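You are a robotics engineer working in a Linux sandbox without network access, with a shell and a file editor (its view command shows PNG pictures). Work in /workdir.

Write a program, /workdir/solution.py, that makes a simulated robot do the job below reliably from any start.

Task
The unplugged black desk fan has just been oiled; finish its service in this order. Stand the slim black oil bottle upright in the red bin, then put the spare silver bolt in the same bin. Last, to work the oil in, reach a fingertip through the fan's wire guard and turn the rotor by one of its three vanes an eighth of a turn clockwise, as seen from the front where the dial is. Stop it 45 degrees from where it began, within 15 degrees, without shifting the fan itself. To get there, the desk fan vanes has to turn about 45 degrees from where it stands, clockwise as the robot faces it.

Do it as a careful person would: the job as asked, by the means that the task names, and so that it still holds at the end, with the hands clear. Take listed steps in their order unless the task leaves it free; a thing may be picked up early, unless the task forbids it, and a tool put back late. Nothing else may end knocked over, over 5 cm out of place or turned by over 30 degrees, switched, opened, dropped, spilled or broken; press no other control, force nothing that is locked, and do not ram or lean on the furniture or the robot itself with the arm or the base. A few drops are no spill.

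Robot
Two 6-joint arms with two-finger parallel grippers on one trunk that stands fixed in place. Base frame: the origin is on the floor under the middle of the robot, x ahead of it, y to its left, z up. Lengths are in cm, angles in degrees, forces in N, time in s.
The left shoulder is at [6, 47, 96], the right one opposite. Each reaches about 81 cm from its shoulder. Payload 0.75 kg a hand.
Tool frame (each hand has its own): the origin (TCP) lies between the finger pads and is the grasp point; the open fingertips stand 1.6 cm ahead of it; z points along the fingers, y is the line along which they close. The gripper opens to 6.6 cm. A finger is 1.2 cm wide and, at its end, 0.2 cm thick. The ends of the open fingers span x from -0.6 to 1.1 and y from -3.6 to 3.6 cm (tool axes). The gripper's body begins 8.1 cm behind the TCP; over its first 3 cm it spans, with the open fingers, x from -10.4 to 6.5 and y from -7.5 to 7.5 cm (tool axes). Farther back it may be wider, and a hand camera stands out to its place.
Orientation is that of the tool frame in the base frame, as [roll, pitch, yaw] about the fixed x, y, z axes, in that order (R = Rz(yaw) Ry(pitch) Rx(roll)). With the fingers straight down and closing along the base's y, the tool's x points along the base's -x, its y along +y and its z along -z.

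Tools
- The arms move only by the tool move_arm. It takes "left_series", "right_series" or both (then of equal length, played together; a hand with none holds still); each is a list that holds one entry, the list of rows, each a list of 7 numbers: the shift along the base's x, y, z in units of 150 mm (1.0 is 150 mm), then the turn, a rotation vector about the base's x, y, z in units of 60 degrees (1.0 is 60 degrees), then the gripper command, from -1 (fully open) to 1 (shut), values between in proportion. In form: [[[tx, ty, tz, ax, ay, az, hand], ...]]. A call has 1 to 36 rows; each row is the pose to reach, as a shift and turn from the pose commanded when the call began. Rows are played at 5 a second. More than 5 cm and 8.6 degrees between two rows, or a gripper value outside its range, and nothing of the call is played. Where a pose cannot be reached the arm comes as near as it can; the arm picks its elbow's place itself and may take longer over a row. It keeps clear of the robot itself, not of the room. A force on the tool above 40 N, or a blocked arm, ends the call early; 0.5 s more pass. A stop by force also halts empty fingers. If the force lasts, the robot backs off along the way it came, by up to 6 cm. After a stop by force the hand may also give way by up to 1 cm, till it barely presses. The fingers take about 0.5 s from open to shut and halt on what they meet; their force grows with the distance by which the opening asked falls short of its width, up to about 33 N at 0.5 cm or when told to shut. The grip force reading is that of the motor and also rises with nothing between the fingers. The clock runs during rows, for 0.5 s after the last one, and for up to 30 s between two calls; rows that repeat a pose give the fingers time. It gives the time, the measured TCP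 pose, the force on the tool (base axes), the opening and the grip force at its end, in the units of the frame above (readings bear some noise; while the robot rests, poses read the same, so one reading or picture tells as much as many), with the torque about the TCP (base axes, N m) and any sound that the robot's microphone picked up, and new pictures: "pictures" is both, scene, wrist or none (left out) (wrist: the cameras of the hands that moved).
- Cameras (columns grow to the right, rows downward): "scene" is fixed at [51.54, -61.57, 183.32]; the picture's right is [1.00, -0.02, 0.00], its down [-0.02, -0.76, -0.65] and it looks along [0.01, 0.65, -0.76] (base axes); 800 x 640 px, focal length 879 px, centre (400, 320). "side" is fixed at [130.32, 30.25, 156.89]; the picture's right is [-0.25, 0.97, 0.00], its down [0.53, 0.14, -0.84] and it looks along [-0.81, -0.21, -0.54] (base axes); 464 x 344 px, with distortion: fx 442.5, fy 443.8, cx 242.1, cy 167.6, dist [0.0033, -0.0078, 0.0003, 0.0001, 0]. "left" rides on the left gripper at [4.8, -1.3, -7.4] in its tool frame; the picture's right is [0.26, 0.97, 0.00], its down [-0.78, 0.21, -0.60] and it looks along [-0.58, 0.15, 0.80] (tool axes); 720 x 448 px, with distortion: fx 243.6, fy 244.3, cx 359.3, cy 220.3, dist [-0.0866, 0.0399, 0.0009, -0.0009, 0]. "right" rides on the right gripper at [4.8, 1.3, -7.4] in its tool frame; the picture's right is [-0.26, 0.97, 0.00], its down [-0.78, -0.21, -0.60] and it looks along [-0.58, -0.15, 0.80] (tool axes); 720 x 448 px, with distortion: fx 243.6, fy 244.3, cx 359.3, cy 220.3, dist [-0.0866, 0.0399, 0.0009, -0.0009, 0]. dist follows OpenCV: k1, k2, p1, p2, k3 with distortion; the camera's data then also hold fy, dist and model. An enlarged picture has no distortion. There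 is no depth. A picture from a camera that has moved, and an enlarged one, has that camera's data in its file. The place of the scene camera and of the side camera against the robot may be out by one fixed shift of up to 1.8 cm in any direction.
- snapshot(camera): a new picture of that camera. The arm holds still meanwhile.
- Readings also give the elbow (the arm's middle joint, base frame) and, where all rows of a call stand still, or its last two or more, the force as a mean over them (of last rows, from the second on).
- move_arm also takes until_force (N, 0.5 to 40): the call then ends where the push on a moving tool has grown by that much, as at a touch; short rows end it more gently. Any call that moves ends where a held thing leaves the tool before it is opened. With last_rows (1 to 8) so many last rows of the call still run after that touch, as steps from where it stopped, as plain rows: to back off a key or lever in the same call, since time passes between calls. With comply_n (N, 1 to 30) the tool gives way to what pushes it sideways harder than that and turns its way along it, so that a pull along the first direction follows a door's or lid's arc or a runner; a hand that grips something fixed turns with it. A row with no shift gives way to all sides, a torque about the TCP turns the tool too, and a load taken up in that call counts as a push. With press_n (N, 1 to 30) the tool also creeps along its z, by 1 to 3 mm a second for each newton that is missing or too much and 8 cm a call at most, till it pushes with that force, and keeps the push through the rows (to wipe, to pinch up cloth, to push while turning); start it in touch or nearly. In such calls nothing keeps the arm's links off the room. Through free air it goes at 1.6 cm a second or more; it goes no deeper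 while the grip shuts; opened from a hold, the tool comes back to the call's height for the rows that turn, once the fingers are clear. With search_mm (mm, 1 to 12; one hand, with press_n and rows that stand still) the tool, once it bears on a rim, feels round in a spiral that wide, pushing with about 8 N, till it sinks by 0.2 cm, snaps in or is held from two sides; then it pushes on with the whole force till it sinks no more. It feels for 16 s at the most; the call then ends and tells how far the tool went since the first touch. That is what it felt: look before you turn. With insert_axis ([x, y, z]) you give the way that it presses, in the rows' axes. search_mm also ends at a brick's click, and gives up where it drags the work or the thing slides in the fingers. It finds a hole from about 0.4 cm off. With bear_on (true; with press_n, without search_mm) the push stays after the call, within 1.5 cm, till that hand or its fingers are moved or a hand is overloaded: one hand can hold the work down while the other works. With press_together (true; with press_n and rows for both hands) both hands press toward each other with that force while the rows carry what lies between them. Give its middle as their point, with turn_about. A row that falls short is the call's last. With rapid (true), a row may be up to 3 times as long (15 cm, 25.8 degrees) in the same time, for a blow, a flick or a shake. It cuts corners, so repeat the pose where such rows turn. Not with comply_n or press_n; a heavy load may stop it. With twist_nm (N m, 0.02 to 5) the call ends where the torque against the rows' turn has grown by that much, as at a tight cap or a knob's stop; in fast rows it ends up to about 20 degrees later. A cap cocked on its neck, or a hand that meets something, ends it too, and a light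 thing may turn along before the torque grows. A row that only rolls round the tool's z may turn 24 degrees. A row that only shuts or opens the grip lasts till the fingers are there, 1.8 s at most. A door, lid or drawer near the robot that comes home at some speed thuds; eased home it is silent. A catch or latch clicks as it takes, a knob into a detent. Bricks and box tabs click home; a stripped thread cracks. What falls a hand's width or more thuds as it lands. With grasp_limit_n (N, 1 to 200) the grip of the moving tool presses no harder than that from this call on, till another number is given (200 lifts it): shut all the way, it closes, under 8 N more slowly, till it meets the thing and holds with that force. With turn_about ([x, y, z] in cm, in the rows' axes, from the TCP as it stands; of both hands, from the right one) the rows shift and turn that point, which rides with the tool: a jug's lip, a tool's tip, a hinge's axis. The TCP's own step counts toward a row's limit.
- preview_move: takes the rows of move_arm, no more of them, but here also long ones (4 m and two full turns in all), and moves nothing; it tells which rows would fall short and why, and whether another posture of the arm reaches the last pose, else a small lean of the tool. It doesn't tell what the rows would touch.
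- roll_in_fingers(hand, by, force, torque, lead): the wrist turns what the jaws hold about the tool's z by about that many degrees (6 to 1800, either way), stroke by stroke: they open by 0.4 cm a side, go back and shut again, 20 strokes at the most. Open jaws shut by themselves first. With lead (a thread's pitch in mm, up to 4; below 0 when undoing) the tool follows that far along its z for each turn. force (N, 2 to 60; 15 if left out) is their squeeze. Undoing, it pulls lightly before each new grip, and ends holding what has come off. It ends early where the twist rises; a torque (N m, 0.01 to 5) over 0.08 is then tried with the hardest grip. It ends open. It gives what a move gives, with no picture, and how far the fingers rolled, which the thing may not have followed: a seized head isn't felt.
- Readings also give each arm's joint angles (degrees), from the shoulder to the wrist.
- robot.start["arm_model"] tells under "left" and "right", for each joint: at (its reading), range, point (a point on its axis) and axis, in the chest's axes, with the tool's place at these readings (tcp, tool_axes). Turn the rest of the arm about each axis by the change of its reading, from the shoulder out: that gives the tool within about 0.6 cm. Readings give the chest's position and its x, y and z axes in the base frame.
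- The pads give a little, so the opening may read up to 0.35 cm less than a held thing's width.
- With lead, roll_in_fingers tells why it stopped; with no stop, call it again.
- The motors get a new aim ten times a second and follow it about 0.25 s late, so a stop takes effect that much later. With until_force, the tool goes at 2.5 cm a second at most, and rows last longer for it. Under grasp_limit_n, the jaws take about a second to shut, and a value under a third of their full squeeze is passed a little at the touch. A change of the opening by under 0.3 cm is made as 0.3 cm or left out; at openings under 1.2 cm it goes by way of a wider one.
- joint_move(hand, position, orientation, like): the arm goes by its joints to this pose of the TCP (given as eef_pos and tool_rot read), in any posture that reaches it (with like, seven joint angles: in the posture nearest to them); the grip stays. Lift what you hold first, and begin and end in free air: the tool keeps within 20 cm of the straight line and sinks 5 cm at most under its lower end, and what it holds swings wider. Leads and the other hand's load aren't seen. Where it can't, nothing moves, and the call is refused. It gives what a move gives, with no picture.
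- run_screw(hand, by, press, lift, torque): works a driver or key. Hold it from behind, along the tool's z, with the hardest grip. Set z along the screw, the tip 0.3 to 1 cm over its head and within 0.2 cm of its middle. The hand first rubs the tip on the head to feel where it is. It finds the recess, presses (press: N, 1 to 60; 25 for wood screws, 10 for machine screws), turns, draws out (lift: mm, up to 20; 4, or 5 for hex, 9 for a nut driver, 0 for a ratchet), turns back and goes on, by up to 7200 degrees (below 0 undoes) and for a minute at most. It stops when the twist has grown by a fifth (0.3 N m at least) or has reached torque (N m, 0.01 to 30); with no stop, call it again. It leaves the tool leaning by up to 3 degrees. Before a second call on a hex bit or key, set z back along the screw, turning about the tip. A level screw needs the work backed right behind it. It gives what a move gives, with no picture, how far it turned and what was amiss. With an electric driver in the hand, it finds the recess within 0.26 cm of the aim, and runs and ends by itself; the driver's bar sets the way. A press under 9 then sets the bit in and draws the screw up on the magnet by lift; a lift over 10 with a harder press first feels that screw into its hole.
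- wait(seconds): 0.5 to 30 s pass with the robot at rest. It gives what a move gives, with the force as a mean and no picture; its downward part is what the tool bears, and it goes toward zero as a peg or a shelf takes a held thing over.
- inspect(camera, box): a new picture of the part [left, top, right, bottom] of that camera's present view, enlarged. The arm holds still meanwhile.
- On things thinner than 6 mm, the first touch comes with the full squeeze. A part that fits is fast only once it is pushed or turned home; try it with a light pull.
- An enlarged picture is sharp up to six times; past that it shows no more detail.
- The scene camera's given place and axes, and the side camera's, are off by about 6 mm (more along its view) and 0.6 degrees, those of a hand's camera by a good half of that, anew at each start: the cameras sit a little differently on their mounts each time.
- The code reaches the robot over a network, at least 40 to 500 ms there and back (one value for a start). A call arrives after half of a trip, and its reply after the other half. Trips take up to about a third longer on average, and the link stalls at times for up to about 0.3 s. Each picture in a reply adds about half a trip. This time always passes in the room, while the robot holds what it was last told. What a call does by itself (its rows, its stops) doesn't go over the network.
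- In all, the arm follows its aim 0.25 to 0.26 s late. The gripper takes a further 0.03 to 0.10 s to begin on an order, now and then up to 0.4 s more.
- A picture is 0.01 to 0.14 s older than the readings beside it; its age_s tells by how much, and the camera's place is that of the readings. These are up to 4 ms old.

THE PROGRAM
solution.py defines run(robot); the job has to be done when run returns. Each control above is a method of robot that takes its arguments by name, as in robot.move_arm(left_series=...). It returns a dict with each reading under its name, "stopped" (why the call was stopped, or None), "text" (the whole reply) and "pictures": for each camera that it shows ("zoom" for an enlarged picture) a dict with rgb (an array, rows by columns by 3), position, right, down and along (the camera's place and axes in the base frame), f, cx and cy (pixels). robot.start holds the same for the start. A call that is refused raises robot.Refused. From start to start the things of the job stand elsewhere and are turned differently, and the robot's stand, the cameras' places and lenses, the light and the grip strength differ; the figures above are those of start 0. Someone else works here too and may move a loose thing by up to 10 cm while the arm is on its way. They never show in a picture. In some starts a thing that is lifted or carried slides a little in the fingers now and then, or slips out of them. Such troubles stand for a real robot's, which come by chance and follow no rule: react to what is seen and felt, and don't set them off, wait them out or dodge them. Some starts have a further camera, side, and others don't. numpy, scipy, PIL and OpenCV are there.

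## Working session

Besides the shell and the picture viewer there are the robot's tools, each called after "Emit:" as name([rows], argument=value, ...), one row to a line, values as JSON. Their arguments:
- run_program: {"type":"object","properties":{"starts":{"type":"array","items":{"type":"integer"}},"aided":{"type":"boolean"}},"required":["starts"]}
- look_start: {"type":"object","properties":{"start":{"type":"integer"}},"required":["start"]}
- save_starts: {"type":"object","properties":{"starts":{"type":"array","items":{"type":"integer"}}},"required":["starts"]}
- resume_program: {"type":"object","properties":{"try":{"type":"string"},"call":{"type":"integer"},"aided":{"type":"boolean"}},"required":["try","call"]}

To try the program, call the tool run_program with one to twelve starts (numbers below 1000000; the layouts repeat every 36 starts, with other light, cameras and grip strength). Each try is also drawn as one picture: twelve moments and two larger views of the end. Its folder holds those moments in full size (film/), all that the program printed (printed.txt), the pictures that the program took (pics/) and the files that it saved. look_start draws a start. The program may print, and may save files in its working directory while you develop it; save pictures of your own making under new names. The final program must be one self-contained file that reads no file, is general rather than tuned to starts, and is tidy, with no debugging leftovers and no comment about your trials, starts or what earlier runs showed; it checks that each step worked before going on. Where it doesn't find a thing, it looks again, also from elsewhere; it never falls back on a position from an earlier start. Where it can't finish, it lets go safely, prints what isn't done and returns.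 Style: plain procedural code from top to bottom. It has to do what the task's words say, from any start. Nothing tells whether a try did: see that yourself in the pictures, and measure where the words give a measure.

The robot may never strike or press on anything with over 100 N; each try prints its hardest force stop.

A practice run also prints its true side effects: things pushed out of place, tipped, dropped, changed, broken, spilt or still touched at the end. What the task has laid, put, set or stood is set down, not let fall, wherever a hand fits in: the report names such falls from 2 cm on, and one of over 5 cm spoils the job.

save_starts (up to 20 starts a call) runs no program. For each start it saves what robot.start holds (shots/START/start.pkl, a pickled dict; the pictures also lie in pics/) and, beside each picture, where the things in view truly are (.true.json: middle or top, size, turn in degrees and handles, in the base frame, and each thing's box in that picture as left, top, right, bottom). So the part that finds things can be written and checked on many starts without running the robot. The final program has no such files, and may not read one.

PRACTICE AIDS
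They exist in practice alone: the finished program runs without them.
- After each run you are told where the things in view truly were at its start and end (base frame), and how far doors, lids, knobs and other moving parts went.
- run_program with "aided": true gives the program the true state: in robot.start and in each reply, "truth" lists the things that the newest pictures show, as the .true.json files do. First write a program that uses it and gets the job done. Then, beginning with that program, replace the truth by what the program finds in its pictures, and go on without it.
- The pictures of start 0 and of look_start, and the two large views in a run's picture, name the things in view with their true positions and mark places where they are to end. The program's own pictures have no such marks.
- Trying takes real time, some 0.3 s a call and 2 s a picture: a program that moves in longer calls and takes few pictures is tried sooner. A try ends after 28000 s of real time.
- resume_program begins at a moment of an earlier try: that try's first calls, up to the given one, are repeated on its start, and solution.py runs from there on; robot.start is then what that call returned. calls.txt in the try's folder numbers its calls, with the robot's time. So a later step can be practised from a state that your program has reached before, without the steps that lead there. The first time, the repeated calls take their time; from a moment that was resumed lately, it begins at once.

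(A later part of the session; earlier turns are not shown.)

```bash
cd /workdir; cat runs/020*/trace.txt
```

```text
r bend 62 lag -1 -2 -1 -1 -2 -2 -2 -2 -2 -2 -1 -3 -2 1 5 9 13 17 21
   Fz -5 7 7 5 7 6 6 7 6 6 0 6 0 15 16 21 24 27 32 maxF 32 drift [ 0.1 -0. ]
r bend 55 lag -4 -1 3 -3 0 -0 -1 -1 -0 -0 -1 -0 2 2 5 9 13 17 21
   Fz 3 3 2 -1 8 8 7 6 6 6 5 5 6 12 15 20 22 26 30 maxF 31 drift [ 0.  -0.2]
r bend 54 lag -1 -2 -1 -1 0 -1 -1 -1 1 -2 -1 -0 -0 2 6 10 14 18 21
   Fz -4 6 7 6 3 7 2 6 7 5 6 6 7 10 11 16 16 20 20 maxF 27 drift [0.3 0.2]
r bend 51 lag -5 -3 -2 -3 -3 -3 -3 2 5 -1 -1 3 0 1 5 9 13 17 21
   Fz 4 7 2 4 6 5 7 4 5 4 2 5 2 10 13 10 11 18 19 maxF 23 drift [0.2 0.2]
l bend 67 lag 0 -0 -1 -0 -0 -1 -0 -0 0 -0 0 -1 -0 2 6 10 14 18 21
   Fz -4 6 7 6 7 6 7 6 6 7 1 6 -1 1 16 18 18 23 30 maxF 31 drift [ 0.3 -0.1]
l bend 59 lag -4 -1 2 -3 -0 2 0 -0 -1 -0 0 -0 -0 2 5 10 13 17 21
   Fz 2 2 2 2 7 6 7 7 6 5 6 6 5 10 14 17 21 26 31 maxF 32 drift [-0.   0.1]
l bend 37 lag -2 -6 -9 -6 -6 -8 -0 -2 -0 -2 2 2 -2 2 6 10 14 18 22
   Fz -2 6 6 -0 1 4 4 7 5 4 5 3 11 8 10 18 12 14 23 maxF 39 drift [ 0.1 -0.2]
l bend 42 lag -7 -7 -2 0 -1 -2 -2 -2 0 -1 -3 -2 1 2 6 10 14 18 22
   Fz 2 1 1 0 6 7 6 6 -0 6 6 1 -1 12 12 14 16 20 21 maxF 38 drift [ 0.2 -0.3]
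r bend 63 lag 1 -2 -1 -1 -1 -1 0 0 1 1 -0 -0 -1 1 5 9 13 17 21
   Fz -2 7 6 7 7 7 7 6 6 4 6 1 6 3 17 20 25 21 33 maxF 33 drift [0. 0.]
r bend 55 lag -5 -2 4 -2 -1 -1 -2 -1 0 -3 -2 0 -1 1 5 9 13 17 21
   Fz 3 3 4 7 6 5 7 6 1 6 4 -1 5 12 17 20 23 22 30 maxF 30 drift [-0.   0.1]
r bend 55 lag -2 9 2 2 0 6 3 2 0 1 1 1 2 3 6 10 14 17 22
   Fz -4 -1 7 7 6 2 5 7 6 1 5 5 7 6 12 8 10 16 12 maxF 28 drift [0.3 0.3]
r bend 51 lag -2 -4 -3 -2 -3 -3 1 -2 -2 -3 -3 3 2 1 5 9 13 17 21
   Fz 5 6 6 6 7 4 4 5 0 6 3 5 3 11 5 8 11 17 18 maxF 28 drift [0.3 0.2]
l bend 67 lag -0 -0 -1 -1 -0 -0 -1 3 0 1 -0 -1 -2 2 5 9 13 17 21
   Fz -4 6 4 7 7 6 6 6 6 6 6 4 6 4 15 21 24 26 33 maxF 33 drift [ 0.1 -0. ]
l bend 59 lag -3 1 1 0 1 1 2 2 2 1 1 1 2 2 5 9 13 17 21
   Fz 2 2 7 6 6 6 7 6 6 6 6 6 7 7 14 18 21 25 29 maxF 30 drift [-0.  0.]
l bend 36 lag -4 -7 -9 -3 2 0 1 -4 -5 -7 -1 -1 -2 2 6 10 14 18 22
   Fz -1 6 6 -4 4 4 1 3 0 -1 -2 0 13 16 18 22 24 25 29 maxF 34 drift [ 0.1 -0.1]
l bend 42 lag -8 0 5 -2 -3 -3 -3 1 -2 0 -3 -1 4 2 6 10 14 18 22
   Fz 2 3 3 7 7 5 6 6 6 3 5 1 5 4 14 11 14 18 21 maxF 36 drift [ 0.2 -0.1]
r bend 63 lag 0 -1 -1 -0 -0 -1 -1 -1 -1 -1 -1 2 -1 1 5 9 13 17 21
   Fz -5 7 7 8 7 6 7 6 6 0 7 3 5 3 9 21 22 28 3 maxF 29 drift [-0. -0.]
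r bend 56 lag -5 -4 -2 -2 -1 -2 -2 -2 -5 -3 -2 -4 -2 2 5 9 13 17 21
   Fz 3 3 8 7 6 6 6 6 -0 -1 7 5 10 3 16 19 21 25 29 maxF 31 drift [ 0.1 -0.1]
r bend 55 lag -0 -0 -1 1 0 0 0 -1 3 1 0 0 -1 2 6 9 13 17 21
   Fz -4 6 6 5 6 7 6 5 4 3 6 1 6 8 7 16 10 13 22 maxF 30 drift [0.3 0.2]
r bend 51 lag -5 -2 4 -2 1 -1 1 0 2 -1 -1 3 -1 1 5 9 13 17 21
   Fz 0 6 5 6 3 7 3 5 3 7 2 5 4 4 6 14 17 17 15 maxF 35 drift [0.3 0.3]
l bend 67 lag -1 -1 -0 -1 -1 -1 -1 -0 -1 -1 -1 -1 -1 2 6 9 13 17 21
   Fz -4 6 8 7 6 6 6 5 6 4 6 6 5 11 18 22 26 30 33 maxF 34 drift [0.1 0.1]
l bend 58 lag -3 -2 0 -0 -1 -1 -1 -2 1 -1 -1 -3 1 2 5 9 13 17 21
   Fz 3 2 2 6 7 6 6 6 0 6 6 3 6 12 15 19 24 25 30 maxF 31 drift [-0.1  0. ]
l bend 35 lag -2 -1 -1 1 1 -2 0 -4 -5 1 -1 1 -1 3 6 10 14 18 22
   Fz -1 5 4 4 2 1 6 0 -4 -8 6 2 4 3 2 15 9 20 23 maxF 37 drift [ 0.2 -0.3]
l bend 41 lag -9 -7 -1 1 -3 -3 -3 -3 0 -3 -3 -1 -2 2 6 10 14 18 22
   Fz 2 2 2 2 7 6 7 6 -0 6 2 -1 4 8 10 13 16 18 21 maxF 37 drift [ 0.3 -0.3]
```

```bash
cd /workdir && cat mk.sh && wc -l src/*.py dev/*.py && cat src/a_geom.py src/b_arm.py src/c_cam.py
```

```text
#!/bin/bash
# builds solution.py; with an argument, appends that dev file
cd /workdir; cat src/[a-z]_*.py $@ > solution.py; python3 -m py_compile solution.py && wc -l solution.py
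    94 src/a_geom.py
   110 src/b_arm.py
   120 src/c_cam.py
    58 src/d_fan.py
   138 src/e_things.py
   186 src/f_plan.py
   104 src/g_look.py
   195 src/h_carry.py
    90 src/i_rotor.py
    10 src/z_run.py
    15 dev/b1.py
    48 dev/b2.py
    14 dev/b3.py
    12 dev/e1.py
    34 dev/e10.py
    20 dev/e11.py
    22 dev/e12.py
    18 dev/e2.py
    22 dev/e3.py
    22 dev/e4.py
    19 dev/e5.py
    30 dev/e6.py
    44 dev/e7.py
    37 dev/e8.py
    33 dev/e9.py
     4 dev/ed.py
    28 dev/env.py
    15 dev/f4.py
     9 dev/f5.py
    52 dev/fan1.py
    17 dev/fan2.py
    43 dev/fan3.py
    19 dev/fing1.py
    37 dev/fing2.py
    10 dev/g1.py
     7 dev/g2.py
    10 dev/lay.py
    70 dev/lib0.py
    19 dev/look.py
    41 dev/models.py
    27 dev/p1.py
    17 dev/p2.py
    17 dev/plot.py
    20 dev/q1.py
    51 dev/shape.py
    13 dev/sv.py
    13 dev/t1.py
     4 dev/t2.py
    10 dev/t3.py
    20 dev/t4.py
    19 dev/t5.py
     8 dev/t6.py
     7 dev/t7.py
     7 dev/t8.py
    71 dev/trace.py
    10 dev/tri.py
    22 dev/vane1.py
   111 dev/vis0.py
    36 dev/x13.py
    20 dev/x14.py
    27 dev/x15.py
    20 dev/x16.py
    13 dev/xlib.py
  2439 total
"""Finish the service of the desk fan: bottle into the bin, bolt into the bin, rotor turned by 45 degrees.

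Lengths are in cm and angles in degrees. A pose is a pair (position, rotation matrix).
"""
import cv2
import numpy as np
from scipy.spatial.transform import Rotation

X, Y, Z = np.eye(3)
OPEN = 6.6


class Trouble(Exception):
    """A step cannot be finished."""


# ---------------------------------------------------------------- geometry

def norm(v):
    return np.linalg.norm(v, axis=-1)


def unit(v):
    v = np.asarray(v, float)
    return v / norm(v)[..., None]


def sind(a):
    return np.sin(np.radians(a))


def cosd(a):
    return np.cos(np.radians(a))


def angle(y, x):
    return np.degrees(np.arctan2(y, x))


def wrap(a, period=360):
    return (a + period / 2) % period - period / 2


def turn(vector):
    """Rotation matrices of rotation vectors."""
    vector = np.asarray(vector, float)
    return Rotation.from_rotvec(vector.reshape(-1, 3), degrees=True).as_matrix().reshape(*vector.shape, 3)


def about(axis, a):
    return turn(np.multiply.outer(a, axis))


def turn_vector(R):
    return Rotation.from_matrix(R).as_rotvec(degrees=True)


def heading(a):
    return np.stack([cosd(a), sind(a), 0 * np.asarray(a)], -1)


def segment(a, b, count):
    """Points along a straight edge, and its direction at each."""
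    a, b = np.array(a, float), np.array(b, float)
    return a + (np.arange(count)[:, None] + 0.5) / count * (b - a), np.tile(unit(b - a), (count, 1))


def joined(parts):
    return [np.concatenate(column) for column in zip(*parts)]


def placed(points, p, R):
    """Points of a thing's own frame at one or many poses."""
    return points @ np.swapaxes(R, -1, -2) + p[..., None, :]


def search(cost, middle, span, count, rounds=40):
    """Parameters within 'span' of 'middle' that have the least cost, and that cost (differential evolution)."""
    random = np.random.default_rng(0)
    low, high = np.subtract(middle, span), np.add(middle, span)
    x = random.uniform(low, high, (count, len(low)))
    x[0] = middle
    costs = np.concatenate([cost(x[k:k + 1000]) for k in range(0, count, 1000)])
    for _ in range(rounds):
        order = np.argsort(costs)[:100]
        x, costs = x[order], costs[order]
        leader, a, b = (x[random.integers(top, size=len(x))] for top in (15, len(x), len(x)))
        trial = np.clip(x + random.uniform(0.3, 0.9, (len(x), 1)) * (leader - x + a - b), low, high)
        trial_costs = cost(trial)
        better = trial_costs < costs
        x[better], costs[better] = trial[better], trial_costs[better]
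    return x[np.argmin(costs)], costs.min()


# ---------------------------------------------------------------- arms

def tool_reading(reply, hand):
    return (np.array(reply[hand + "_eef_pos"], float),
            Rotation.from_euler("xyz", reply[hand + "_tool_rot"], degrees=True).as_matrix())


def make_arm(start, hand):
    """An arm's dimensions and its state. 'lag' is how far each joint rests from its aim after rising and falling."""
    model = start["arm_model"][hand]
    point = np.array(model["point"])
    upper = point[3] - point[1]
    sign = np.sign(model["axis"][0][2])
    signs = np.array([sign, 1, 1, sign, 1, sign])
    arm = dict(hand=hand, shoulder=point[1] + start["chest position"], upper=norm(upper),
               fore=norm(point[5] - point[3]), tool=norm(model["tcp"] - point[5]),
               crank=angle(np.hypot(*upper[:2]) * np.sign(upper[0]), upper[2]) - model["at"][1],
               limits=np.sort(np.delete(model["range"], 2, 0) * signs[:, None]).T,
               lag=np.array([[-0.16, 0, 0.2, -0.2, 0.05, -0.22], [0.16, 2.3, 1.25, 0.2, 0.55, 0.22]]),
               way=np.zeros(6), q=np.delete(model["at"], 2) * signs, opening=start[hand + "_width"])
    take_reading(arm, start)
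    arm["aim"] = arm["home"] = arm["q"]
    return arm


def take_reading(arm, reply):
    arm["reply"] = reply
    arm["picture"] = reply["pictures"].get(arm["hand"])
    arm["pose"] = tool_reading(reply, arm["hand"])
    arm["width"] = reply[arm["hand"] + "_width"]
    arm["q"] = inverse(arm, *arm["pose"], np.sign(reply[arm["hand"] + "_joint angles"][5]))


def linkage(arm, q):
    """Elbow, wrist, tool point and tool rotation at joint angles q."""
    waist = about(Z, q[..., 0])
    fore = waist @ about(Y, q[..., 1] + q[..., 2])
    elbow = arm["shoulder"] + arm["upper"] * (waist @ about(Y, q[..., 1] + arm["crank"]))[..., 2]
    wrist = elbow + arm["fore"] * fore[..., 2]
    R = fore @ about(Z, q[..., 3]) @ about(Y, q[..., 4]) @ about(Z, q[..., 5])
    return elbow, wrist, wrist + arm["tool"] * R[..., 2], R


def inverse(arm, p, R, branch=1):
    """Joint angles for tool poses, elbow up. Beyond reach the elbow comes out bent the wrong way."""
    d = p - arm["tool"] * R[..., 2] - arm["shoulder"]
    a, b = arm["upper"], arm["fore"]
    short = ((a + b) ** 2 - norm(d) ** 2) / (2 * a * b)
    bend = np.sign(short) * np.degrees(np.arccos(np.maximum(1 - np.abs(short), -1)))
    waist = angle(d[..., 1], d[..., 0])
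    lean = angle(norm(d[..., :2]), d[..., 2]) - angle(b * sind(bend), a + b * cosd(bend))
    W = np.swapaxes(about(Z, waist) @ about(Y, lean + bend), -1, -2) @ R
    return np.stack([waist, lean - arm["crank"], bend + arm["crank"],
                     angle(branch * W[..., 1, 2], branch * W[..., 0, 2]),
                     branch * np.degrees(np.arccos(np.clip(W[..., 2, 2], -1, 1))),
                     angle(branch * W[..., 2, 1], -branch * W[..., 2, 0])], -1)


def joint_margin(arm, q):
    """Degrees left to the joint limits, to a straight elbow and to a straight wrist."""
    to_limit = np.minimum(q - arm["limits"][0], arm["limits"][1] - q).min(-1) - 4
    return np.minimum(to_limit, np.minimum(q[..., 2] - arm["crank"] - 14, q[..., 4] - 10))


def play(robot, arm, path, opening=None, hold=0, look=False, learn=0.7, ease=False):
    """Run through a list of joint angles, aiming past each joint's dead band so that the tool gets there."""
    hand, before = arm["hand"], arm["q"]
    arm["opening"] = arm["opening"] if opening is None else opening
    aims, way, last = [arm["aim"]], np.zeros(6), arm["q"]
    lag = arm["lag"].mean(0) if ease else arm["q"] - arm["aim"]
    for q in path:
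        moves = np.abs(q - last) > 0.04
        way = np.where(moves, np.sign(q - last), way)
        lag = np.where(way > 0, arm["lag"][0], np.where(way < 0, arm["lag"][1], lag))
        last = np.where(moves, q, last)
        _, _, p, R = linkage(arm, np.array([aims[-1], last - lag]))
        count = int(max(norm(p[1] - p[0]) / 4, norm(turn_vector(R[1] @ R[0].T)) / 7.5)) + 1
        aims += list(np.linspace(aims[-1], last - lag, count + 1)[1:])
    aims += [aims[-1]] * hold
    for first in range(0, len(aims) - 1, 36):
        _, _, p, R = linkage(arm, np.array(aims[first:first + 37]))
        grip = np.full(len(p) - 1, np.clip(1 - 2 * arm["opening"] / OPEN, -1, 1))
        rows = np.column_stack([(p[1:] - p[0]) / 15, turn_vector(R[1:] @ R[0].T) / 60, grip])
        options = {"pictures": "wrist"} if look and first + 37 >= len(aims) else {}
        reply = robot.move_arm(**{hand + "_series": [rows.tolist()]}, **options)
        take_reading(arm, reply)
        if reply["stopped"] or "out of reach" in reply["text"]:
            arm["aim"], arm["way"] = arm["q"] - arm["lag"].mean(0), np.zeros(6)
            return False
    arm["aim"] = aims[-1]
    miss = np.clip(arm["q"] - last, -1.5, 1.5) * np.abs(way)
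    reversed_nearby = (way * arm["way"] < 0) & (np.abs(arm["q"] - before).max() < 6)
    arm["lag"] += learn * miss * [(way > 0) | ~reversed_nearby, (way < 0) | ~reversed_nearby]
    arm["lag"][1] = np.maximum(arm["lag"][1], arm["lag"][0] + 0.1)
    arm["way"] = np.where(way != 0, way, arm["way"])
    return True


def straight(arm, start, goal, step):
    """Joint angles along the straight way between two tool poses."""
    shift, swing = goal[0] - start[0], turn_vector(goal[1] @ start[1].T)
    count = int(max(norm(shift) / step, norm(swing) / (2.5 * step))) + 1
    share = np.arange(1, count + 1)[:, None] / count
    return inverse(arm, start[0] + share * shift, turn(share * swing) @ start[1])


def move(robot, arm, goal, step=2.0, **options):
    return play(robot, arm, straight(arm, arm["pose"], goal, step), **options)


# ---------------------------------------------------------------- cameras and edge fitting

AXES = ("right", "down", "along")
BINS = 12


def project(picture, points):
    d = np.asarray(points, float) - picture["position"]
    depth = np.maximum(d @ picture["along"], 0.3)
    x, y = d @ picture["right"] / depth, d @ picture["down"] / depth
    k1, k2, p1, p2, _ = picture.get("dist", np.zeros(5))
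    r = np.minimum(x * x + y * y, 4)
    radial = 1 + k1 * r + k2 * r * r
    x, y = x * radial + 2 * p1 * x * y + p2 * (r + 2 * x * x), y * radial + p1 * (r + 2 * y * y) + 2 * p2 * x * y
    return np.stack([picture["f"] * x + picture["cx"], picture.get("fy", picture["f"]) * y + picture["cy"]], -1)


def carried(camera, p, R):
    """The camera after its frame has been turned by R and shifted by p."""
    return {**camera, "position": R @ camera["position"] + p, **{k: R @ camera[k] for k in AXES}}


def edge_maps(rgb, mask):
    """Edge strength, freed of contrast, in one map for each direction."""
    image = cv2.GaussianBlur(np.sqrt(rgb.astype(np.float32) + 4), (0, 0), 0.7)
    gx, gy = cv2.Sobel(image, -1, 1, 0) / 8, cv2.Sobel(image, -1, 0, 1) / 8
    xx, yy, xy = (gx * gx).mean(2), (gy * gy).mean(2), (gx * gy).mean(2)
    energy = xx + yy + 1e-9
    strength = mask * energy / (cv2.GaussianBlur(energy, (0, 0), 2.5) + 4 * np.percentile(energy, 20) + 0.002)
    return [(strength * (0.5 + 0.5 * ((xx - yy) * cosd(a) + 2 * xy * sind(a)) / energy) ** 6).astype(np.float32)
            for a in np.arange(BINS) * 360 / BINS]


def edge_field(maps, blur):
    around = (2 * int(3 * blur + 4) + 1,) * 2
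    field = np.array([cv2.GaussianBlur(m, (0, 0), blur) - 0.6 * cv2.blur(m, around) for m in maps])
    field[:, [0, -1]] = 0
    return field * np.float32(np.hypot(blur, 1))


def edge_response(field, pixels, normals):
    height = field.shape[1]
    layer = np.round(angle(normals[..., 1], normals[..., 0]) * BINS / 180) % BINS
    u, v = pixels[..., 0] - 0.5, np.clip(pixels[..., 1] - 0.5, 0, height - 1) + layer * height
    return cv2.remap(field.reshape(BINS * height, -1), u.astype(np.float32), v.astype(np.float32), cv2.INTER_LINEAR)


def edge_pixels(picture, points, tangents):
    pixels = project(picture, points)
    along = unit(project(picture, points + 0.01 * tangents) - pixels + 1e-12)
    return pixels, along[..., ::-1] * [-1, 1]


def fit_edges(picture, model, spread, blurs, starts=100, mask=1):
    """Parameters, near zero by 'spread', that lay model(parameters) = (points, tangents, weights) on the edges."""
    spread, size = np.array(spread, float), len(spread)
    trials = np.random.default_rng(0).normal(size=(starts, size))
    trials[0] = best = np.zeros(size)
    maps = edge_maps(picture["rgb"], mask)
    for blur in blurs:
        field = edge_field(maps, blur)
        points, tangents, weights = model(best * spread)
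        pixels, normals = edge_pixels(picture, points, tangents)
        slope = np.stack([100 * (project(picture, model((best + 0.01 * e) * spread)[0]) - pixels)
                          for e in np.eye(size)], -1)
        across = np.einsum("pk,pkn->pn", normals, slope)
        products = (across[:, :, None] * across[:, None]).reshape(len(points), -1)
        prior = weights.sum() / 300
        for _ in range(10):
            places = pixels + ((trials - best) @ slope.reshape(-1, size).T).reshape(len(trials), -1, 2)
            here, ahead, behind = [weights * edge_response(field, places + k * normals, normals) for k in (0, 0.5, -0.5)]
            curvature = ((np.maximum(here, 0) + 0.03 * weights) @ products).reshape(-1, size, size) / (blur * blur + 1)
            pull = (ahead - behind) @ across - prior * trials
            trials = trials + np.linalg.solve(curvature + prior * np.eye(size), pull[..., None])[..., 0]
        scores = here.sum(1) - 0.5 * prior * (trials ** 2).sum(1)
        trials = trials[np.argsort(-scores)[:max(3, len(trials) // 3)]]
        best = trials[0]
    return best * spread, scores.max() / weights.sum()


# ---------------------------------------------------------------- hand cameras

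FINGER_EDGES = [((0.81, 0, 1.6), (-0.16, 0, 1.57), 12), ((0.81, 0.18, 1.6), (1.7, 2.08, -2.72), 30),
                ((-0.16, -0.02, 1.57), (-2.41, 0.62, -4.72), 30), ((0.2, 0.17, -0.15), (-1.7, 0.7, -5.55), 15),
                ((-1.7, 0.7, -5.55), (0.28, 0.73, -5.53), 10), ((0.2, 0.17, -0.15), (0.8, 0.49, -3.22), 10)]
FINGER_HULLS = [[(1, -0.2, 1.8), (-0.3, -0.2, 1.8), (1, 0.3, 1.8), (-2.8, 0.4, -5.5), (2.1, 2.7, -3.7),
                 (2.1, 0.5, -3.7), (-2, 3, -5.5)],
                [(2.1, 2.7, -3.7), (2.1, 0.5, -3.7), (3.3, 0.6, -4.6), (3.3, 3, -4.6), (3.3, 0.6, -6), (2.5, 3, -6),
                 (-2.8, 0.4, -5.5), (-2, 3, -6)]]


def calibrate(arm, picture):
    """Find the hand camera's true place on the tool from the fingers in its picture; returns how well they fit."""
    p, R = arm["pose"]
    camera = carried(picture, -R.T @ p, R.T)
    points, tangents = joined([segment(*edge) for edge in FINGER_EDGES])
    points = points + Y * arm["width"] / 2
    points, tangents = [np.r_[v, v * [1, -1, 1]] for v in (points, tangents)]
    eye = camera["position"]

    def model(x):
        return (points - eye) @ turn(x[:3]).T + eye + x[3:], tangents, np.ones(len(points))

    x, score = fit_edges(camera, model, [0.35, 0.35, 0.35, 0.4, 0.3, 0.45], (8, 4, 2, 1))
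    back = turn(-x[:3])
    arm["mount"] = {"position": eye - back @ x[3:], **{k: back @ camera[k] for k in AXES}}
    return score


def hand_view(arm):
    """A hand camera's picture with its calibrated place, and a mask of what the fingers leave free."""
    camera = {**arm["picture"], **arm["mount"]}
    free = np.ones(camera["rgb"].shape[:2], np.uint8)
    for hull in FINGER_HULLS:
        for side in (-1, 1):
            outline = project(camera, (hull + Y * arm["width"] / 2) * [1, side, 1])
            cv2.fillConvexPoly(free, cv2.convexHull(outline.astype(np.int32)), 0)
    return {**carried(camera, *arm["pose"]), "free": free}
```

```bash
cd /workdir && cat src/d_fan.py src/e_things.py src/f_plan.py
```

```text
# ---------------------------------------------------------------- the fan
# Its frame lies in the middle of the guard's rim, with x along the shaft, away from the dial.
# Angles round the shaft count anticlockwise from the right, as seen from the front.

def outward(a):
    return np.stack([0 * np.asarray(a), -cosd(a), sind(a)], -1)


def guard_edges():
    """Badge, middle ring, rim and wires: points, tangents, facing, weights and half widths."""
    parts = []
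    a = np.arange(0, 360, 2.5)
    for x, r, half, facing, weight in ((-4.44, 3.95, 0, (-1, 0), 1), (-3.81, 8.45, 0, (-1, 0.15), 2),
                                       (0, 13.23, 0.3, (-0.6, 1), 2)):
        parts.append((x * X + r * outward(a), outward(a + 90), unit(facing[0] * X + facing[1] * outward(a)),
                      np.full(len(a), weight), half * (-1) ** np.arange(len(a))))
    wire = [(-4.23, 4.15), (-3.72, 8.5), (-3.54, 9.9), (-3.18, 10.9), (-2.35, 11.87), (-1.48, 12.43), (-0.5, 12.76)]
    a = np.arange(0, 360, 7.5)
    for first, second, count in zip(wire, wire[1:], (4, 1, 1, 1, 1, 1)):
        for (x, r), (dx, dr) in zip(*segment(first, second, count)):
            parts.append((x * X + r * outward(a), dx * X + dr * outward(a), dx * outward(a) - dr * X,
                          np.full(len(a), 1.4 if count == 1 else 1), 0 * a))
    return joined(parts)


def fit_guard(view, fan, pivot, spread, blurs, starts):
    """The fan's pose in a picture, from a guess that is right to 'spread' (degrees about the pivot, cm)."""
    points, tangents, facing, weights, half = guard_edges()
    points, tangents = points @ fan[1].T + fan[0], tangents @ fan[1].T
    to_eye = unit(view["position"] - points)
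    weights = weights * np.clip(((facing @ fan[1].T * to_eye).sum(1) + 0.05) / 0.3, 0, 1)
    points = points + half[:, None] * unit(np.cross(tangents, to_eye))
    middle = np.array(view["rgb"].shape[1::-1]) / 2
    seen = (weights > 0) & (np.abs(project(view, points) - middle) < middle + 20).all(1) & (to_eye @ view["along"] < -0.3)
    if seen.sum() < 30:
        return fan, 0
    points, tangents, weights = points[seen] - pivot, tangents[seen], weights[seen]

    def model(x):
        return points @ turn(x[:3]).T + pivot + x[3:], tangents @ turn(x[:3]).T, weights

    x, score = fit_edges(view, model, np.repeat(spread, 3), blurs, starts, view.get("free", 1))
    return (turn(x[:3]) @ (fan[0] - pivot) + pivot + x[3:], turn(x[:3]) @ fan[1]), score


def vane_angle(view, fan):
    """Where a vane's middle stands, from -60 to 60 degrees, and how much darker the vanes are than the gaps."""
    trials = np.arange(-60, 60.0)
    a, r = np.mgrid[-58:60:4, 6.5:10.6:1].reshape(2, -1)
    around = trials[:, None, None] + np.c_[[0, 120, 240]] + a
    points = np.clip(a / 17, -1.75, 1.75)[:, None] * X + r[:, None] * outward(around)
    dark = -np.log(cv2.blur(cv2.erode(view["rgb"].mean(2).astype(np.float32), np.ones((3, 3))), (3, 3)) + 15)
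    dark[view["free"] == 0] = np.nan
    values = np.ma.masked_invalid(sample(dark, project(view, placed(points, *fan))))
    contrast = (values[..., np.abs(a) < 29].mean(2) - values[..., np.abs(a) > 29].mean(2)).mean(1).filled(0)
    return trials[np.argmax(contrast)], contrast.max()


# ---------------------------------------------------------------- finding the things
# Bottle and bolt have their frames in their middles, with z toward cap and head.
# The frames of the bin and of the fan's foot lie on the table.

TABLE, TABLE_FRONT = 85.0, 48.5
BIN = np.array([5.7, 7.95, 5.9])
BIN_MOUTH = BIN * [(1, -1, 1), (1, 1, 1), (-1, 1, 1), (-1, -1, 1), (1, -1, 0.53), (-1, -1, 0.53)]
BOTTLE_HULL = np.concatenate([r * heading(np.arange(0, 360, 45)) + h * Z for h, r in ((-6.7, 2), (3.5, 2), (6.7, 1.1))])
LYING = about(Y, 90)


def turned_outline(profile, spacing):
    """Edges of a round thing that is seen from its x side: points, and the normals of the two faces at each."""
    parts = []
    for (h0, r0), (h1, r1) in zip(profile, profile[1:]):
        for a in (-90, 90):
            points, _ = segment(r0 * heading(a) + h0 * Z, r1 * heading(a) + h1 * Z, int((h1 - h0) / spacing + 0.5))
            parts.append((points, *(0 * points + heading(a + k) for k in (-45, 45))))
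    for (h, r), end in ((profile[0], -Z), (profile[-1], Z)):
        ring = heading(np.arange(0, 360, 360 / (2 * np.ceil(4 * r / spacing + 1))))
        parts.append((r * ring + h * Z, ring, 0 * ring + end))
    return joined(parts)


def bin_outline():
    """The same for the bin, whose last wall is lower."""
    corners = np.array([(1, -1, 0), (1, 1, 0), (-1, 1, 0), (-1, -1, 0)]) * BIN
    faces, parts = np.array([X, Y, -X, -Y]), []
    for k, height in enumerate((BIN[2], BIN[2], BIN[2], 3.15)):
        a, b = corners[k - 4], corners[k - 3]
        for first, second, other in ((a, b, -Z), (a + height * Z, b + height * Z, Z), (a, a + BIN[2] * Z, faces[k - 1])):
            points, _ = segment(first, second, int(norm(second - first) / 1.4))
            parts.append((points, 0 * points + faces[k], 0 * points + other))
    return joined(parts)


def bolt_outline():
    """The same for the parts of the bolt that shine: the ridge of the shank and the top of the head. Here x is up."""
    parts = []
    for first, second, count, normal in (((0.3, 0.36, -2.8), (0.3, 0.36, 2.1), 7, Y), ((0.3, 0, -2.9), (0.3, 0.2, -2.9), 2, -Z),
                                         ((0.85, 0.5, 2.35), (0.85, 0.5, 2.8), 2, Y), ((0.85, 0, 2.9), (0.85, 0.4, 2.9), 2, Z)):
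        points, _ = segment(first, second, count)
        parts += [(points * mirror, *(0 * points + normal * mirror + k * X for k in (-99, 99))) for mirror in (1, 1 - 2 * Y)]
    return joined(parts)


# For each thing: its outline, the colour inside, the colour that must not be outside, and how far off to probe.
SHAPES = {
    "bottle": (turned_outline([(-6.5, 1.75), (2.5, 1.75), (3.5, 1.55), (4.8, 0.93), (6.5, 0.93)], 0.7),
               "black", "black", (0.12, 0.35, 0.9)),
    "bolt": (bolt_outline(), "silver", "foreign", (0.15, 0.36)),
    "bolt in bin": (bolt_outline(), "light", "light", (0.15, 0.36)),
    "bin": (bin_outline(), "red", "red", (0.2, 0.6, 1.6)),
    "foot": (turned_outline([(0, 10.2), (0.8, 10.2)], 2.5), "black", "black", (0.2, 0.7, 2.0))}


def sample(image, pixels):
    """Values of an image at pixels; not a number outside it."""
    flat = (pixels.reshape(len(pixels), -1, 2) - 0.5).astype(np.float32)
    values = cv2.remap(image, flat, None, cv2.INTER_LINEAR, borderValue=[np.nan] * 4)
    return values.reshape(*pixels.shape[:-1], *image.shape[2:])


def colour_maps(view):
    """How black, red and silver each pixel is, judged against the colour of the table."""
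    if "colours" not in view:
        image = cv2.GaussianBlur(view["rgb"].astype(np.float32), (0, 0), 0.7)
        image[view.get("free", 1) == 0] = np.nan
        grid = np.mgrid[TABLE_FRONT:75:1, -45:35:1, TABLE:TABLE + 1].reshape(3, 1, -1).transpose(1, 2, 0)
        top = sample(image, project(view, grid))[0]
        top = top[np.isfinite(top[:, 1])]
        bright = top[np.argsort(top[:, 1])][len(top) * 6 // 10:len(top) * 9 // 10]
        r, g, b = np.moveaxis(image / (bright.mean(0) if len(bright) else 150), -1, 0).astype(np.float32)
        red = np.clip(((r - g) / (r + g + 0.1) - 0.08) / 0.35, 0, 1)
        black = np.clip((1 - np.sqrt(np.maximum(r, g))) / 0.6, 0, 1)
        silver = np.clip((np.minimum(r, b) - g) / 0.09, 0, 1) * np.clip(3 * g - 1, 0, 1)
        view["colours"] = dict(red=red, black=black, silver=silver, light=np.clip(2 * g - 0.6, 0, 1),
                               foreign=np.maximum(np.maximum(silver, red), 2 * black - 0.8))
    return view["colours"]


def outline_score(view, name, p, R):
    """For many poses, by how much the thing's colour is stronger inside its outline than outside, less a threshold."""
    (points, first, second), *colours, depths = SHAPES[name]
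    if name != "bin":
        side = unit(np.cross(R[..., 2], Z if "bolt" in name else view["position"] - p) + 1e-9)
        R = np.stack([np.cross(side, R[..., 2]), side, R[..., 2]], -1)
    eye = np.einsum("nk,nkj->nj", view["position"] - p, R)
    rim = (eye @ first.T - (points * first).sum(1)) * (eye @ second.T - (points * second).sum(1)) < 0
    share = rim / rim.sum(1, keepdims=True).clip(1)
    steps = np.multiply.outer(depths, unit(first + second))
    inside, outside = (sample(colour_maps(view)[colour], project(view, placed(probes.reshape(-1, 3), p, R)))
                       for colour, probes in zip(colours, (points - steps, points + steps)))
    contrast = (inside - outside).reshape(len(p), len(depths), -1)
    seen = (np.isfinite(contrast).mean(1) * share).sum(1)
    return (np.nan_to_num(contrast - 0.2).mean(1) * share).sum(1) - np.maximum(0.4 - seen, 0)


def fit_thing(view, name, pose, span, count):
    """The best pose within 'span' (x and y, z, turn about z, tilt) of a guess, and its score."""
    def poses(x):
        return pose[0] + x[:, :3], turn(x[:, [4, 5, 5]] * [1, 1, 0]) @ about(Z, x[:, 3]) @ pose[1]

    def cost(x):
        return (x / span) ** 2 @ [0.005, 0.005, 0.015, 0.005, 0.015, 0.015] - outline_score(view, name, *poses(x))

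    span = np.r_[np.broadcast_to(span[0], 2), span[1:], span[-1]]
    x, least = search(cost, np.zeros(6), span, count)
    return tuple(v[0] for v in poses(x[None])), -least


def masked(view, points, inside):
    """The view cut down to what lies inside, or outside, the outline round some points."""
    hull = np.zeros(view["rgb"].shape[:2], np.uint8)
    cv2.fillConvexPoly(hull, cv2.convexHull(project(view, points).astype(np.int32)), 1)
    return {**view, "colours": {k: np.where(hull == inside, v, np.float32("nan")) for k, v in colour_maps(view).items()}}


def levelled(name, pose):
    """The pose as it would be at rest on a level table, and how high its origin then lies."""
    R = pose[1]
    if name in RODS and R[2, 2] < 0.7:
        return (pose[0], about(Z, angle(R[1, 2], R[0, 2])) @ LYING), RODS[name]["radius"]
    return (pose[0], about(Z, angle(R[1, 0], R[0, 0]))), STANDING if name == "bottle" else 0


def in_bin(world, name):
    return name in world and (np.abs((world[name][0] - world["bin"][0]) @ world["bin"][1]) < BIN)[:2].all()


def refit(view, world, name, span, count=800):
    """Fit a thing again near where it is thought to be."""
    pose, shape = levelled(name, world[name])[0], name
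    if name == "bolt" and in_bin(world, name):
        view, shape = masked(view, placed(BIN_MOUTH, *world["bin"]), True), "bolt in bin"
    if name == "bin" and "bottle" in world:
        view = masked(view, placed(BOTTLE_HULL, *world["bottle"]), False)
    return fit_thing(view, shape, pose, span, count)
# ---------------------------------------------------------------- planning
# 'world' holds the pose of each thing that has been found. A 'hold' is a thing's middle and axis in the tool frame.

RODS = {"bottle": dict(radius=1.75, half=5.2, grip=(0.3, 0, 0.2), along=(1.6, 0.8), opening=(5.2, 6.6), slope=50,
                        widths=(2.9, 3.9), easy=1.0),
        "bolt": dict(radius=0.85, half=2.2, grip=(0.32, 0, 0.85), along=(-0.5, 1.1), opening=(2.4, 3.6), slope=32,
                      widths=(0.5, 2.1), easy=1.6)}
STANDING = 6.5
BLOCKED = 5
FOOT_TO_RIM = np.array([-3.6, 0, 26.5])

# Balls (x, y, z, radius) that fill a finger, counted from its pad, and the rest of the hand.
FINGER_BALLS = np.array([(0.3, 0.2, 1.1, 0.5), (-0.35, 0.65, -0.5, 0.55), (0.7, 0.65, -0.5, 0.55), (-0.8, 1.2, -2.5, 0.9),
                         (0.8, 1.2, -2.5, 0.9), (-1.3, 1.8, -5, 1.3), (0.3, 1.8, -5, 1.3), (2, 1.8, -5, 1.3),
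                         (0, 2, -7.5, 2.2), (0, 1.9, -10, 2.5)])
FINGERTIPS = np.array([(0.81, 0, 1.6), (-0.16, 0, 1.6)] * 2)
HAND_BALLS = np.array([(0, 0, -11, 4), (0, 0, -15, 3.6), (0, 0, -20, 3.6), (-5, 0, -12, 2), (-8.6, 0, -11.3, 3),
                       (5, 0, -8.3, 1.9)])


def box_distance(a, b):
    return np.hypot(np.maximum(a, 0), np.maximum(b, 0)) + np.minimum(np.maximum(a, b), 0)


def distance(name, pose, points):
    """How far points are from a thing; the foot stands for the whole fan."""
    x, y, z = np.moveaxis((points - pose[0]) @ pose[1], -1, 0)
    if name == "bin":
        wall = box_distance(np.abs(x) - BIN[0] + 0.15, np.abs(y) - BIN[1] + 0.15)
        return box_distance(np.abs(wall) - 0.15, z - BIN[2])
    if name == "foot":
        guard = box_distance(np.abs(x - FOOT_TO_RIM[0]) - 1.5, np.hypot(y, z - FOOT_TO_RIM[2]) - 10.5) - 3
        columns = [box_distance(np.hypot(x - at, y) - r, z - h) for at, r, h in ((0, 10.3, 1.5), (-6.3, 3.5, 5.7), (6, 7, 34))]
        return np.min([guard] + columns, 0)
    if name == "other hand":
        return np.sqrt((x + 2) ** 2 + y * y + (z + 9) ** 2) - 11
    return np.sqrt(x * x + y * y + np.maximum(np.abs(z) - RODS[name]["half"], 0) ** 2) - RODS[name]["radius"]


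def tight(room):
    """Falls from 1 toward 0 as room grows, and is BLOCKED or more where next to none is left."""
    return np.where(room > 0.2, np.exp(-np.abs(room)), BLOCKED + 1 - room)


def strain(arm, world, q, opening, load=None, landing=False, care=1):
    """How near the arm, and its load (name, hold), come to limits and things; more 'care' asks for more room."""
    elbow, wrist, p, R = linkage(arm, q)
    finger = FINGER_BALLS + [0, opening / 2, 0, 0]
    balls = np.r_[finger, finger * [1, -1, 1, 1], HAND_BALLS]
    centres = [placed(balls[:, :3], p, R), wrist[..., None, :] + np.c_[[0.2, 0.4, 0.65]] * (elbow - wrist)[..., None, :]]
    radii, may_land = np.r_[balls[:, 3], 3.6, 3.6, 3], np.r_[balls[:, 2] > -1, 0, 0, 0]
    if load:
        rod, (middle, axis) = RODS[load[0]], load[1]
        centres.append(placed(middle[..., None, :] + np.c_[np.linspace(-1, 1, 5)] * rod["half"] * axis[..., None, :], p, R))
        radii, may_land = np.r_[radii, [rod["radius"]] * 5], np.r_[may_land, [1] * 5]
    centres = np.concatenate(centres, -2)
    total = tight(joint_margin(arm, q) / 9)
    total += tight((centres[..., 2] - radii - world["table"] + 4 * landing * may_land).min(-1) / 0.8 / care)
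    for name, scale in (("foot", 1.3), ("bin", 0.8), ("bottle", 0.9), ("bolt", 0.7), ("other hand", 0.7)):
        if name in world:
            total += tight((distance(name, world[name], centres) - radii).min(-1) / scale / care)
    return total


def without(world, name):
    return {key: value for key, value in world.items() if key != name}


def apply(R, v):
    return (R @ v[..., None])[..., 0]


def aimed(arm, point, out, side, spin):
    """A tool rotation: leaning from straight down, away from the shoulder and sideways, then spun about the fingers."""
    to_point = point - arm["shoulder"]
    lean = turn(np.stack([side, -out, 0 * out], -1))
    return about(Z, angle(to_point[..., 1], to_point[..., 0])) @ lean @ about(Y, 180) @ about(Z, spin)


def taking(arm, name, middle, axis, along, *aim):
    """The tool pose that closes the fingers squarely on a thing, 'along' from its middle, and the hold that gives."""
    R = aimed(arm, middle, *aim)
    closing = unit(np.cross(R[..., 2], axis) + 1e-9)
    closing = closing * np.where((closing * R[..., 1]).sum(-1, keepdims=True) < 0, -1, 1)
    R = np.stack([np.cross(closing, R[..., 2]), closing, R[..., 2]], -1)
    held_axis = apply(np.swapaxes(R, -1, -2), axis)
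    hold = RODS[name]["grip"] - along[..., None] * held_axis, held_axis
    return (middle - apply(R, hold[0]), R), hold


def leaving(arm, world, name, hold, in_bin, u, v, gap, *aim):
    """The tool pose that leaves a thing at (u, v) in the bin or on the table; its middle and axis, and its fall to rest."""
    p, frame = (world["bin"][0] + 0.3 * Z, world["bin"][1]) if in_bin else (world["table"] * Z, np.eye(3))
    point, up = p + np.stack([u, v, 0 * u], -1) @ frame.T, frame[:, 2]
    R = aimed(arm, point, *aim)
    axis = apply(R, hold[1])
    if name == "bottle":
        R = turn(unit(np.cross(axis, up) + 1e-9) * np.degrees(np.arccos((axis @ up).clip(-1, 1)))[..., None]) @ R
        axis, rest, fall = 0 * axis + up, STANDING, 0 * gap
    else:
        rest, fall = RODS[name]["radius"], gap + 2.3 * np.abs(axis @ up)
    middle = point + (rest + fall)[..., None] * up
    return (middle - apply(R, hold[0]), R), middle, axis, fall


def station_cost(arm, world, name, pose, hold, takes):
    """How tight it is to take a thing or leave it at a tool pose, and to come and go with it and without."""
    (p, R), rod = pose, RODS[name]
    empty = inverse(arm, p - np.multiply.outer([0, 2.5, 5, 8, 13], R[..., 2]), R)
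    laden = inverse(arm, p + np.array([0, 3, 7])[:, None, None] * Z, R)
    cost = np.r_[strain(arm, world, empty, rod["opening"][takes], landing=True),
                 strain(arm, world, laden, rod["widths"][1], (name, hold), landing=True)].max(0)
    if takes:
        slope = np.degrees(np.arccos(-R[..., 2, 2].clip(-1, 1)))
        cost += 2.5 * R[..., 2, 1] ** 2 + 0.1 * (slope / rod["slope"]) ** 3 + tight((0.95 - np.abs(hold[1][:, 2])) / 0.03)
        cost += tight((hold[1][:, 2] < 0.3) * 9.0) * (name == "bottle")
    return cost


def plan_carry(arm, world, name, partner=None, hold=None, guess=None):
    """Choose a hold, unless one is given, and a spot: in the bin, or on the table where the partner arm can take over."""
    others, rod = without(world, name), RODS[name]
    grip = [rod["along"], (30, 50), (0, 50), (0, 180)]
    spot = [(0, 4.2), (0, 6.4), (1, 1)] if partner is None else [(TABLE_FRONT + 8, 5), (0, 18), (0, 0)]
    middle, span = np.array(grip + spot + grip[1:] + grip).T

    def cost(x):
        total, held = 0, hold
        if hold is None:
            pose, held = taking(arm, name, world[name][0], world[name][1][:, 2], *x.T[:4])
            total += station_cost(arm, others, name, pose, held, True) + 0.02 * (x[:, 0] - rod["along"][0]) ** 2
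        pose, place, axis, fall = leaving(arm, world, name, held, partner is None, *x.T[4:10])
        total += station_cost(arm, others, name, pose, held, False) + 0.12 * fall ** 2 + 0.1 * x[:, 6]
        if partner is not None:
            if name == "bolt":
                place, axis = place - fall[:, None] * Z, unit(axis * [1, 1, 0] + 1e-9)
            total += station_cost(partner, others, name, *taking(partner, name, place, axis, *x.T[10:]), True)
            total += 0.5 * tight((place[:, 0] - TABLE_FRONT - 2.5) / 1.5) + 0.15 * fall ** 2
        elif name == "bottle":
            total += 0.6 - 0.1 * norm(x[:, 4:6]) - 0.04 * (place - world["bin"][0]) @ [1, -1, 0]
        return total

    if guess is not None:
        low, high = np.maximum(guess - span / 4, middle - span), np.minimum(guess + span / 4, middle + span)
        middle, span = (low + high) / 2, (high - low) / 2
    x, least = search(cost, middle, span, 4000 if guess is None else 500, 70 if guess is None else 30)
    return dict(arm=arm, partner=partner, x=x, cost=least)


def roomy(arm, world, q, load):
    """The cost of a place in free air. A load is to stay low and over the table."""
    cost = strain(arm, world, q, max(arm["width"], arm["opening"]), load, care=2.5)
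    if load:
        p, R = linkage(arm, q)[2:]
        middle = p + R @ load[1][0]
        cost += 0.2 * np.maximum(TABLE_FRONT + 4 - middle[..., 0], 0) + 0.05 * (middle[..., 2] - world["table"])
    return cost


def plan_way(arm, world, goal, load):
    """Joint angles along a bowed way to the goal."""
    share = np.linspace(0, 1, 25)[1:, None, None]

    def path(bow):
        return arm["q"] + share * (goal - arm["q"]) + 4 * share * (1 - share) * bow

    def cost(bow):
        return roomy(arm, world, path(bow), load).mean(0) + 1e-4 * (bow ** 2).sum(1)

    return path(search(cost, np.zeros(6), np.minimum(np.abs(goal - arm["q"]).max(), [25, 30, 30, 40, 40, 40]), 200, 15)[0])[:, 0]


def plan_viewpoint(arm, view, world, points, near, load=None):
    """Joint angles, near a tool pose, from which the hand camera has the points in view."""
    camera = carried(view, -arm["pose"][1].T @ arm["pose"][0], arm["pose"][1].T)
    clear = cv2.blur(np.isfinite(colour_maps(view)["red"]).astype(np.float32), (41, 41), borderType=cv2.BORDER_CONSTANT)

    def cost(q):
        p, R = linkage(arm, q)[2:]
        seen = np.nan_to_num(sample(clear, project(camera, (points - p[:, None]) @ R))).mean(1)
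        apart = (norm(p - near[0]) / 14) ** 2 + (norm(turn_vector(R @ near[1].T)) / 45) ** 2
        return roomy(arm, world, q, load) + apart - 3 * seen

    return search(cost, inverse(arm, *near), [20, 35, 50, 60, 60, 60], 1500)[0]
```

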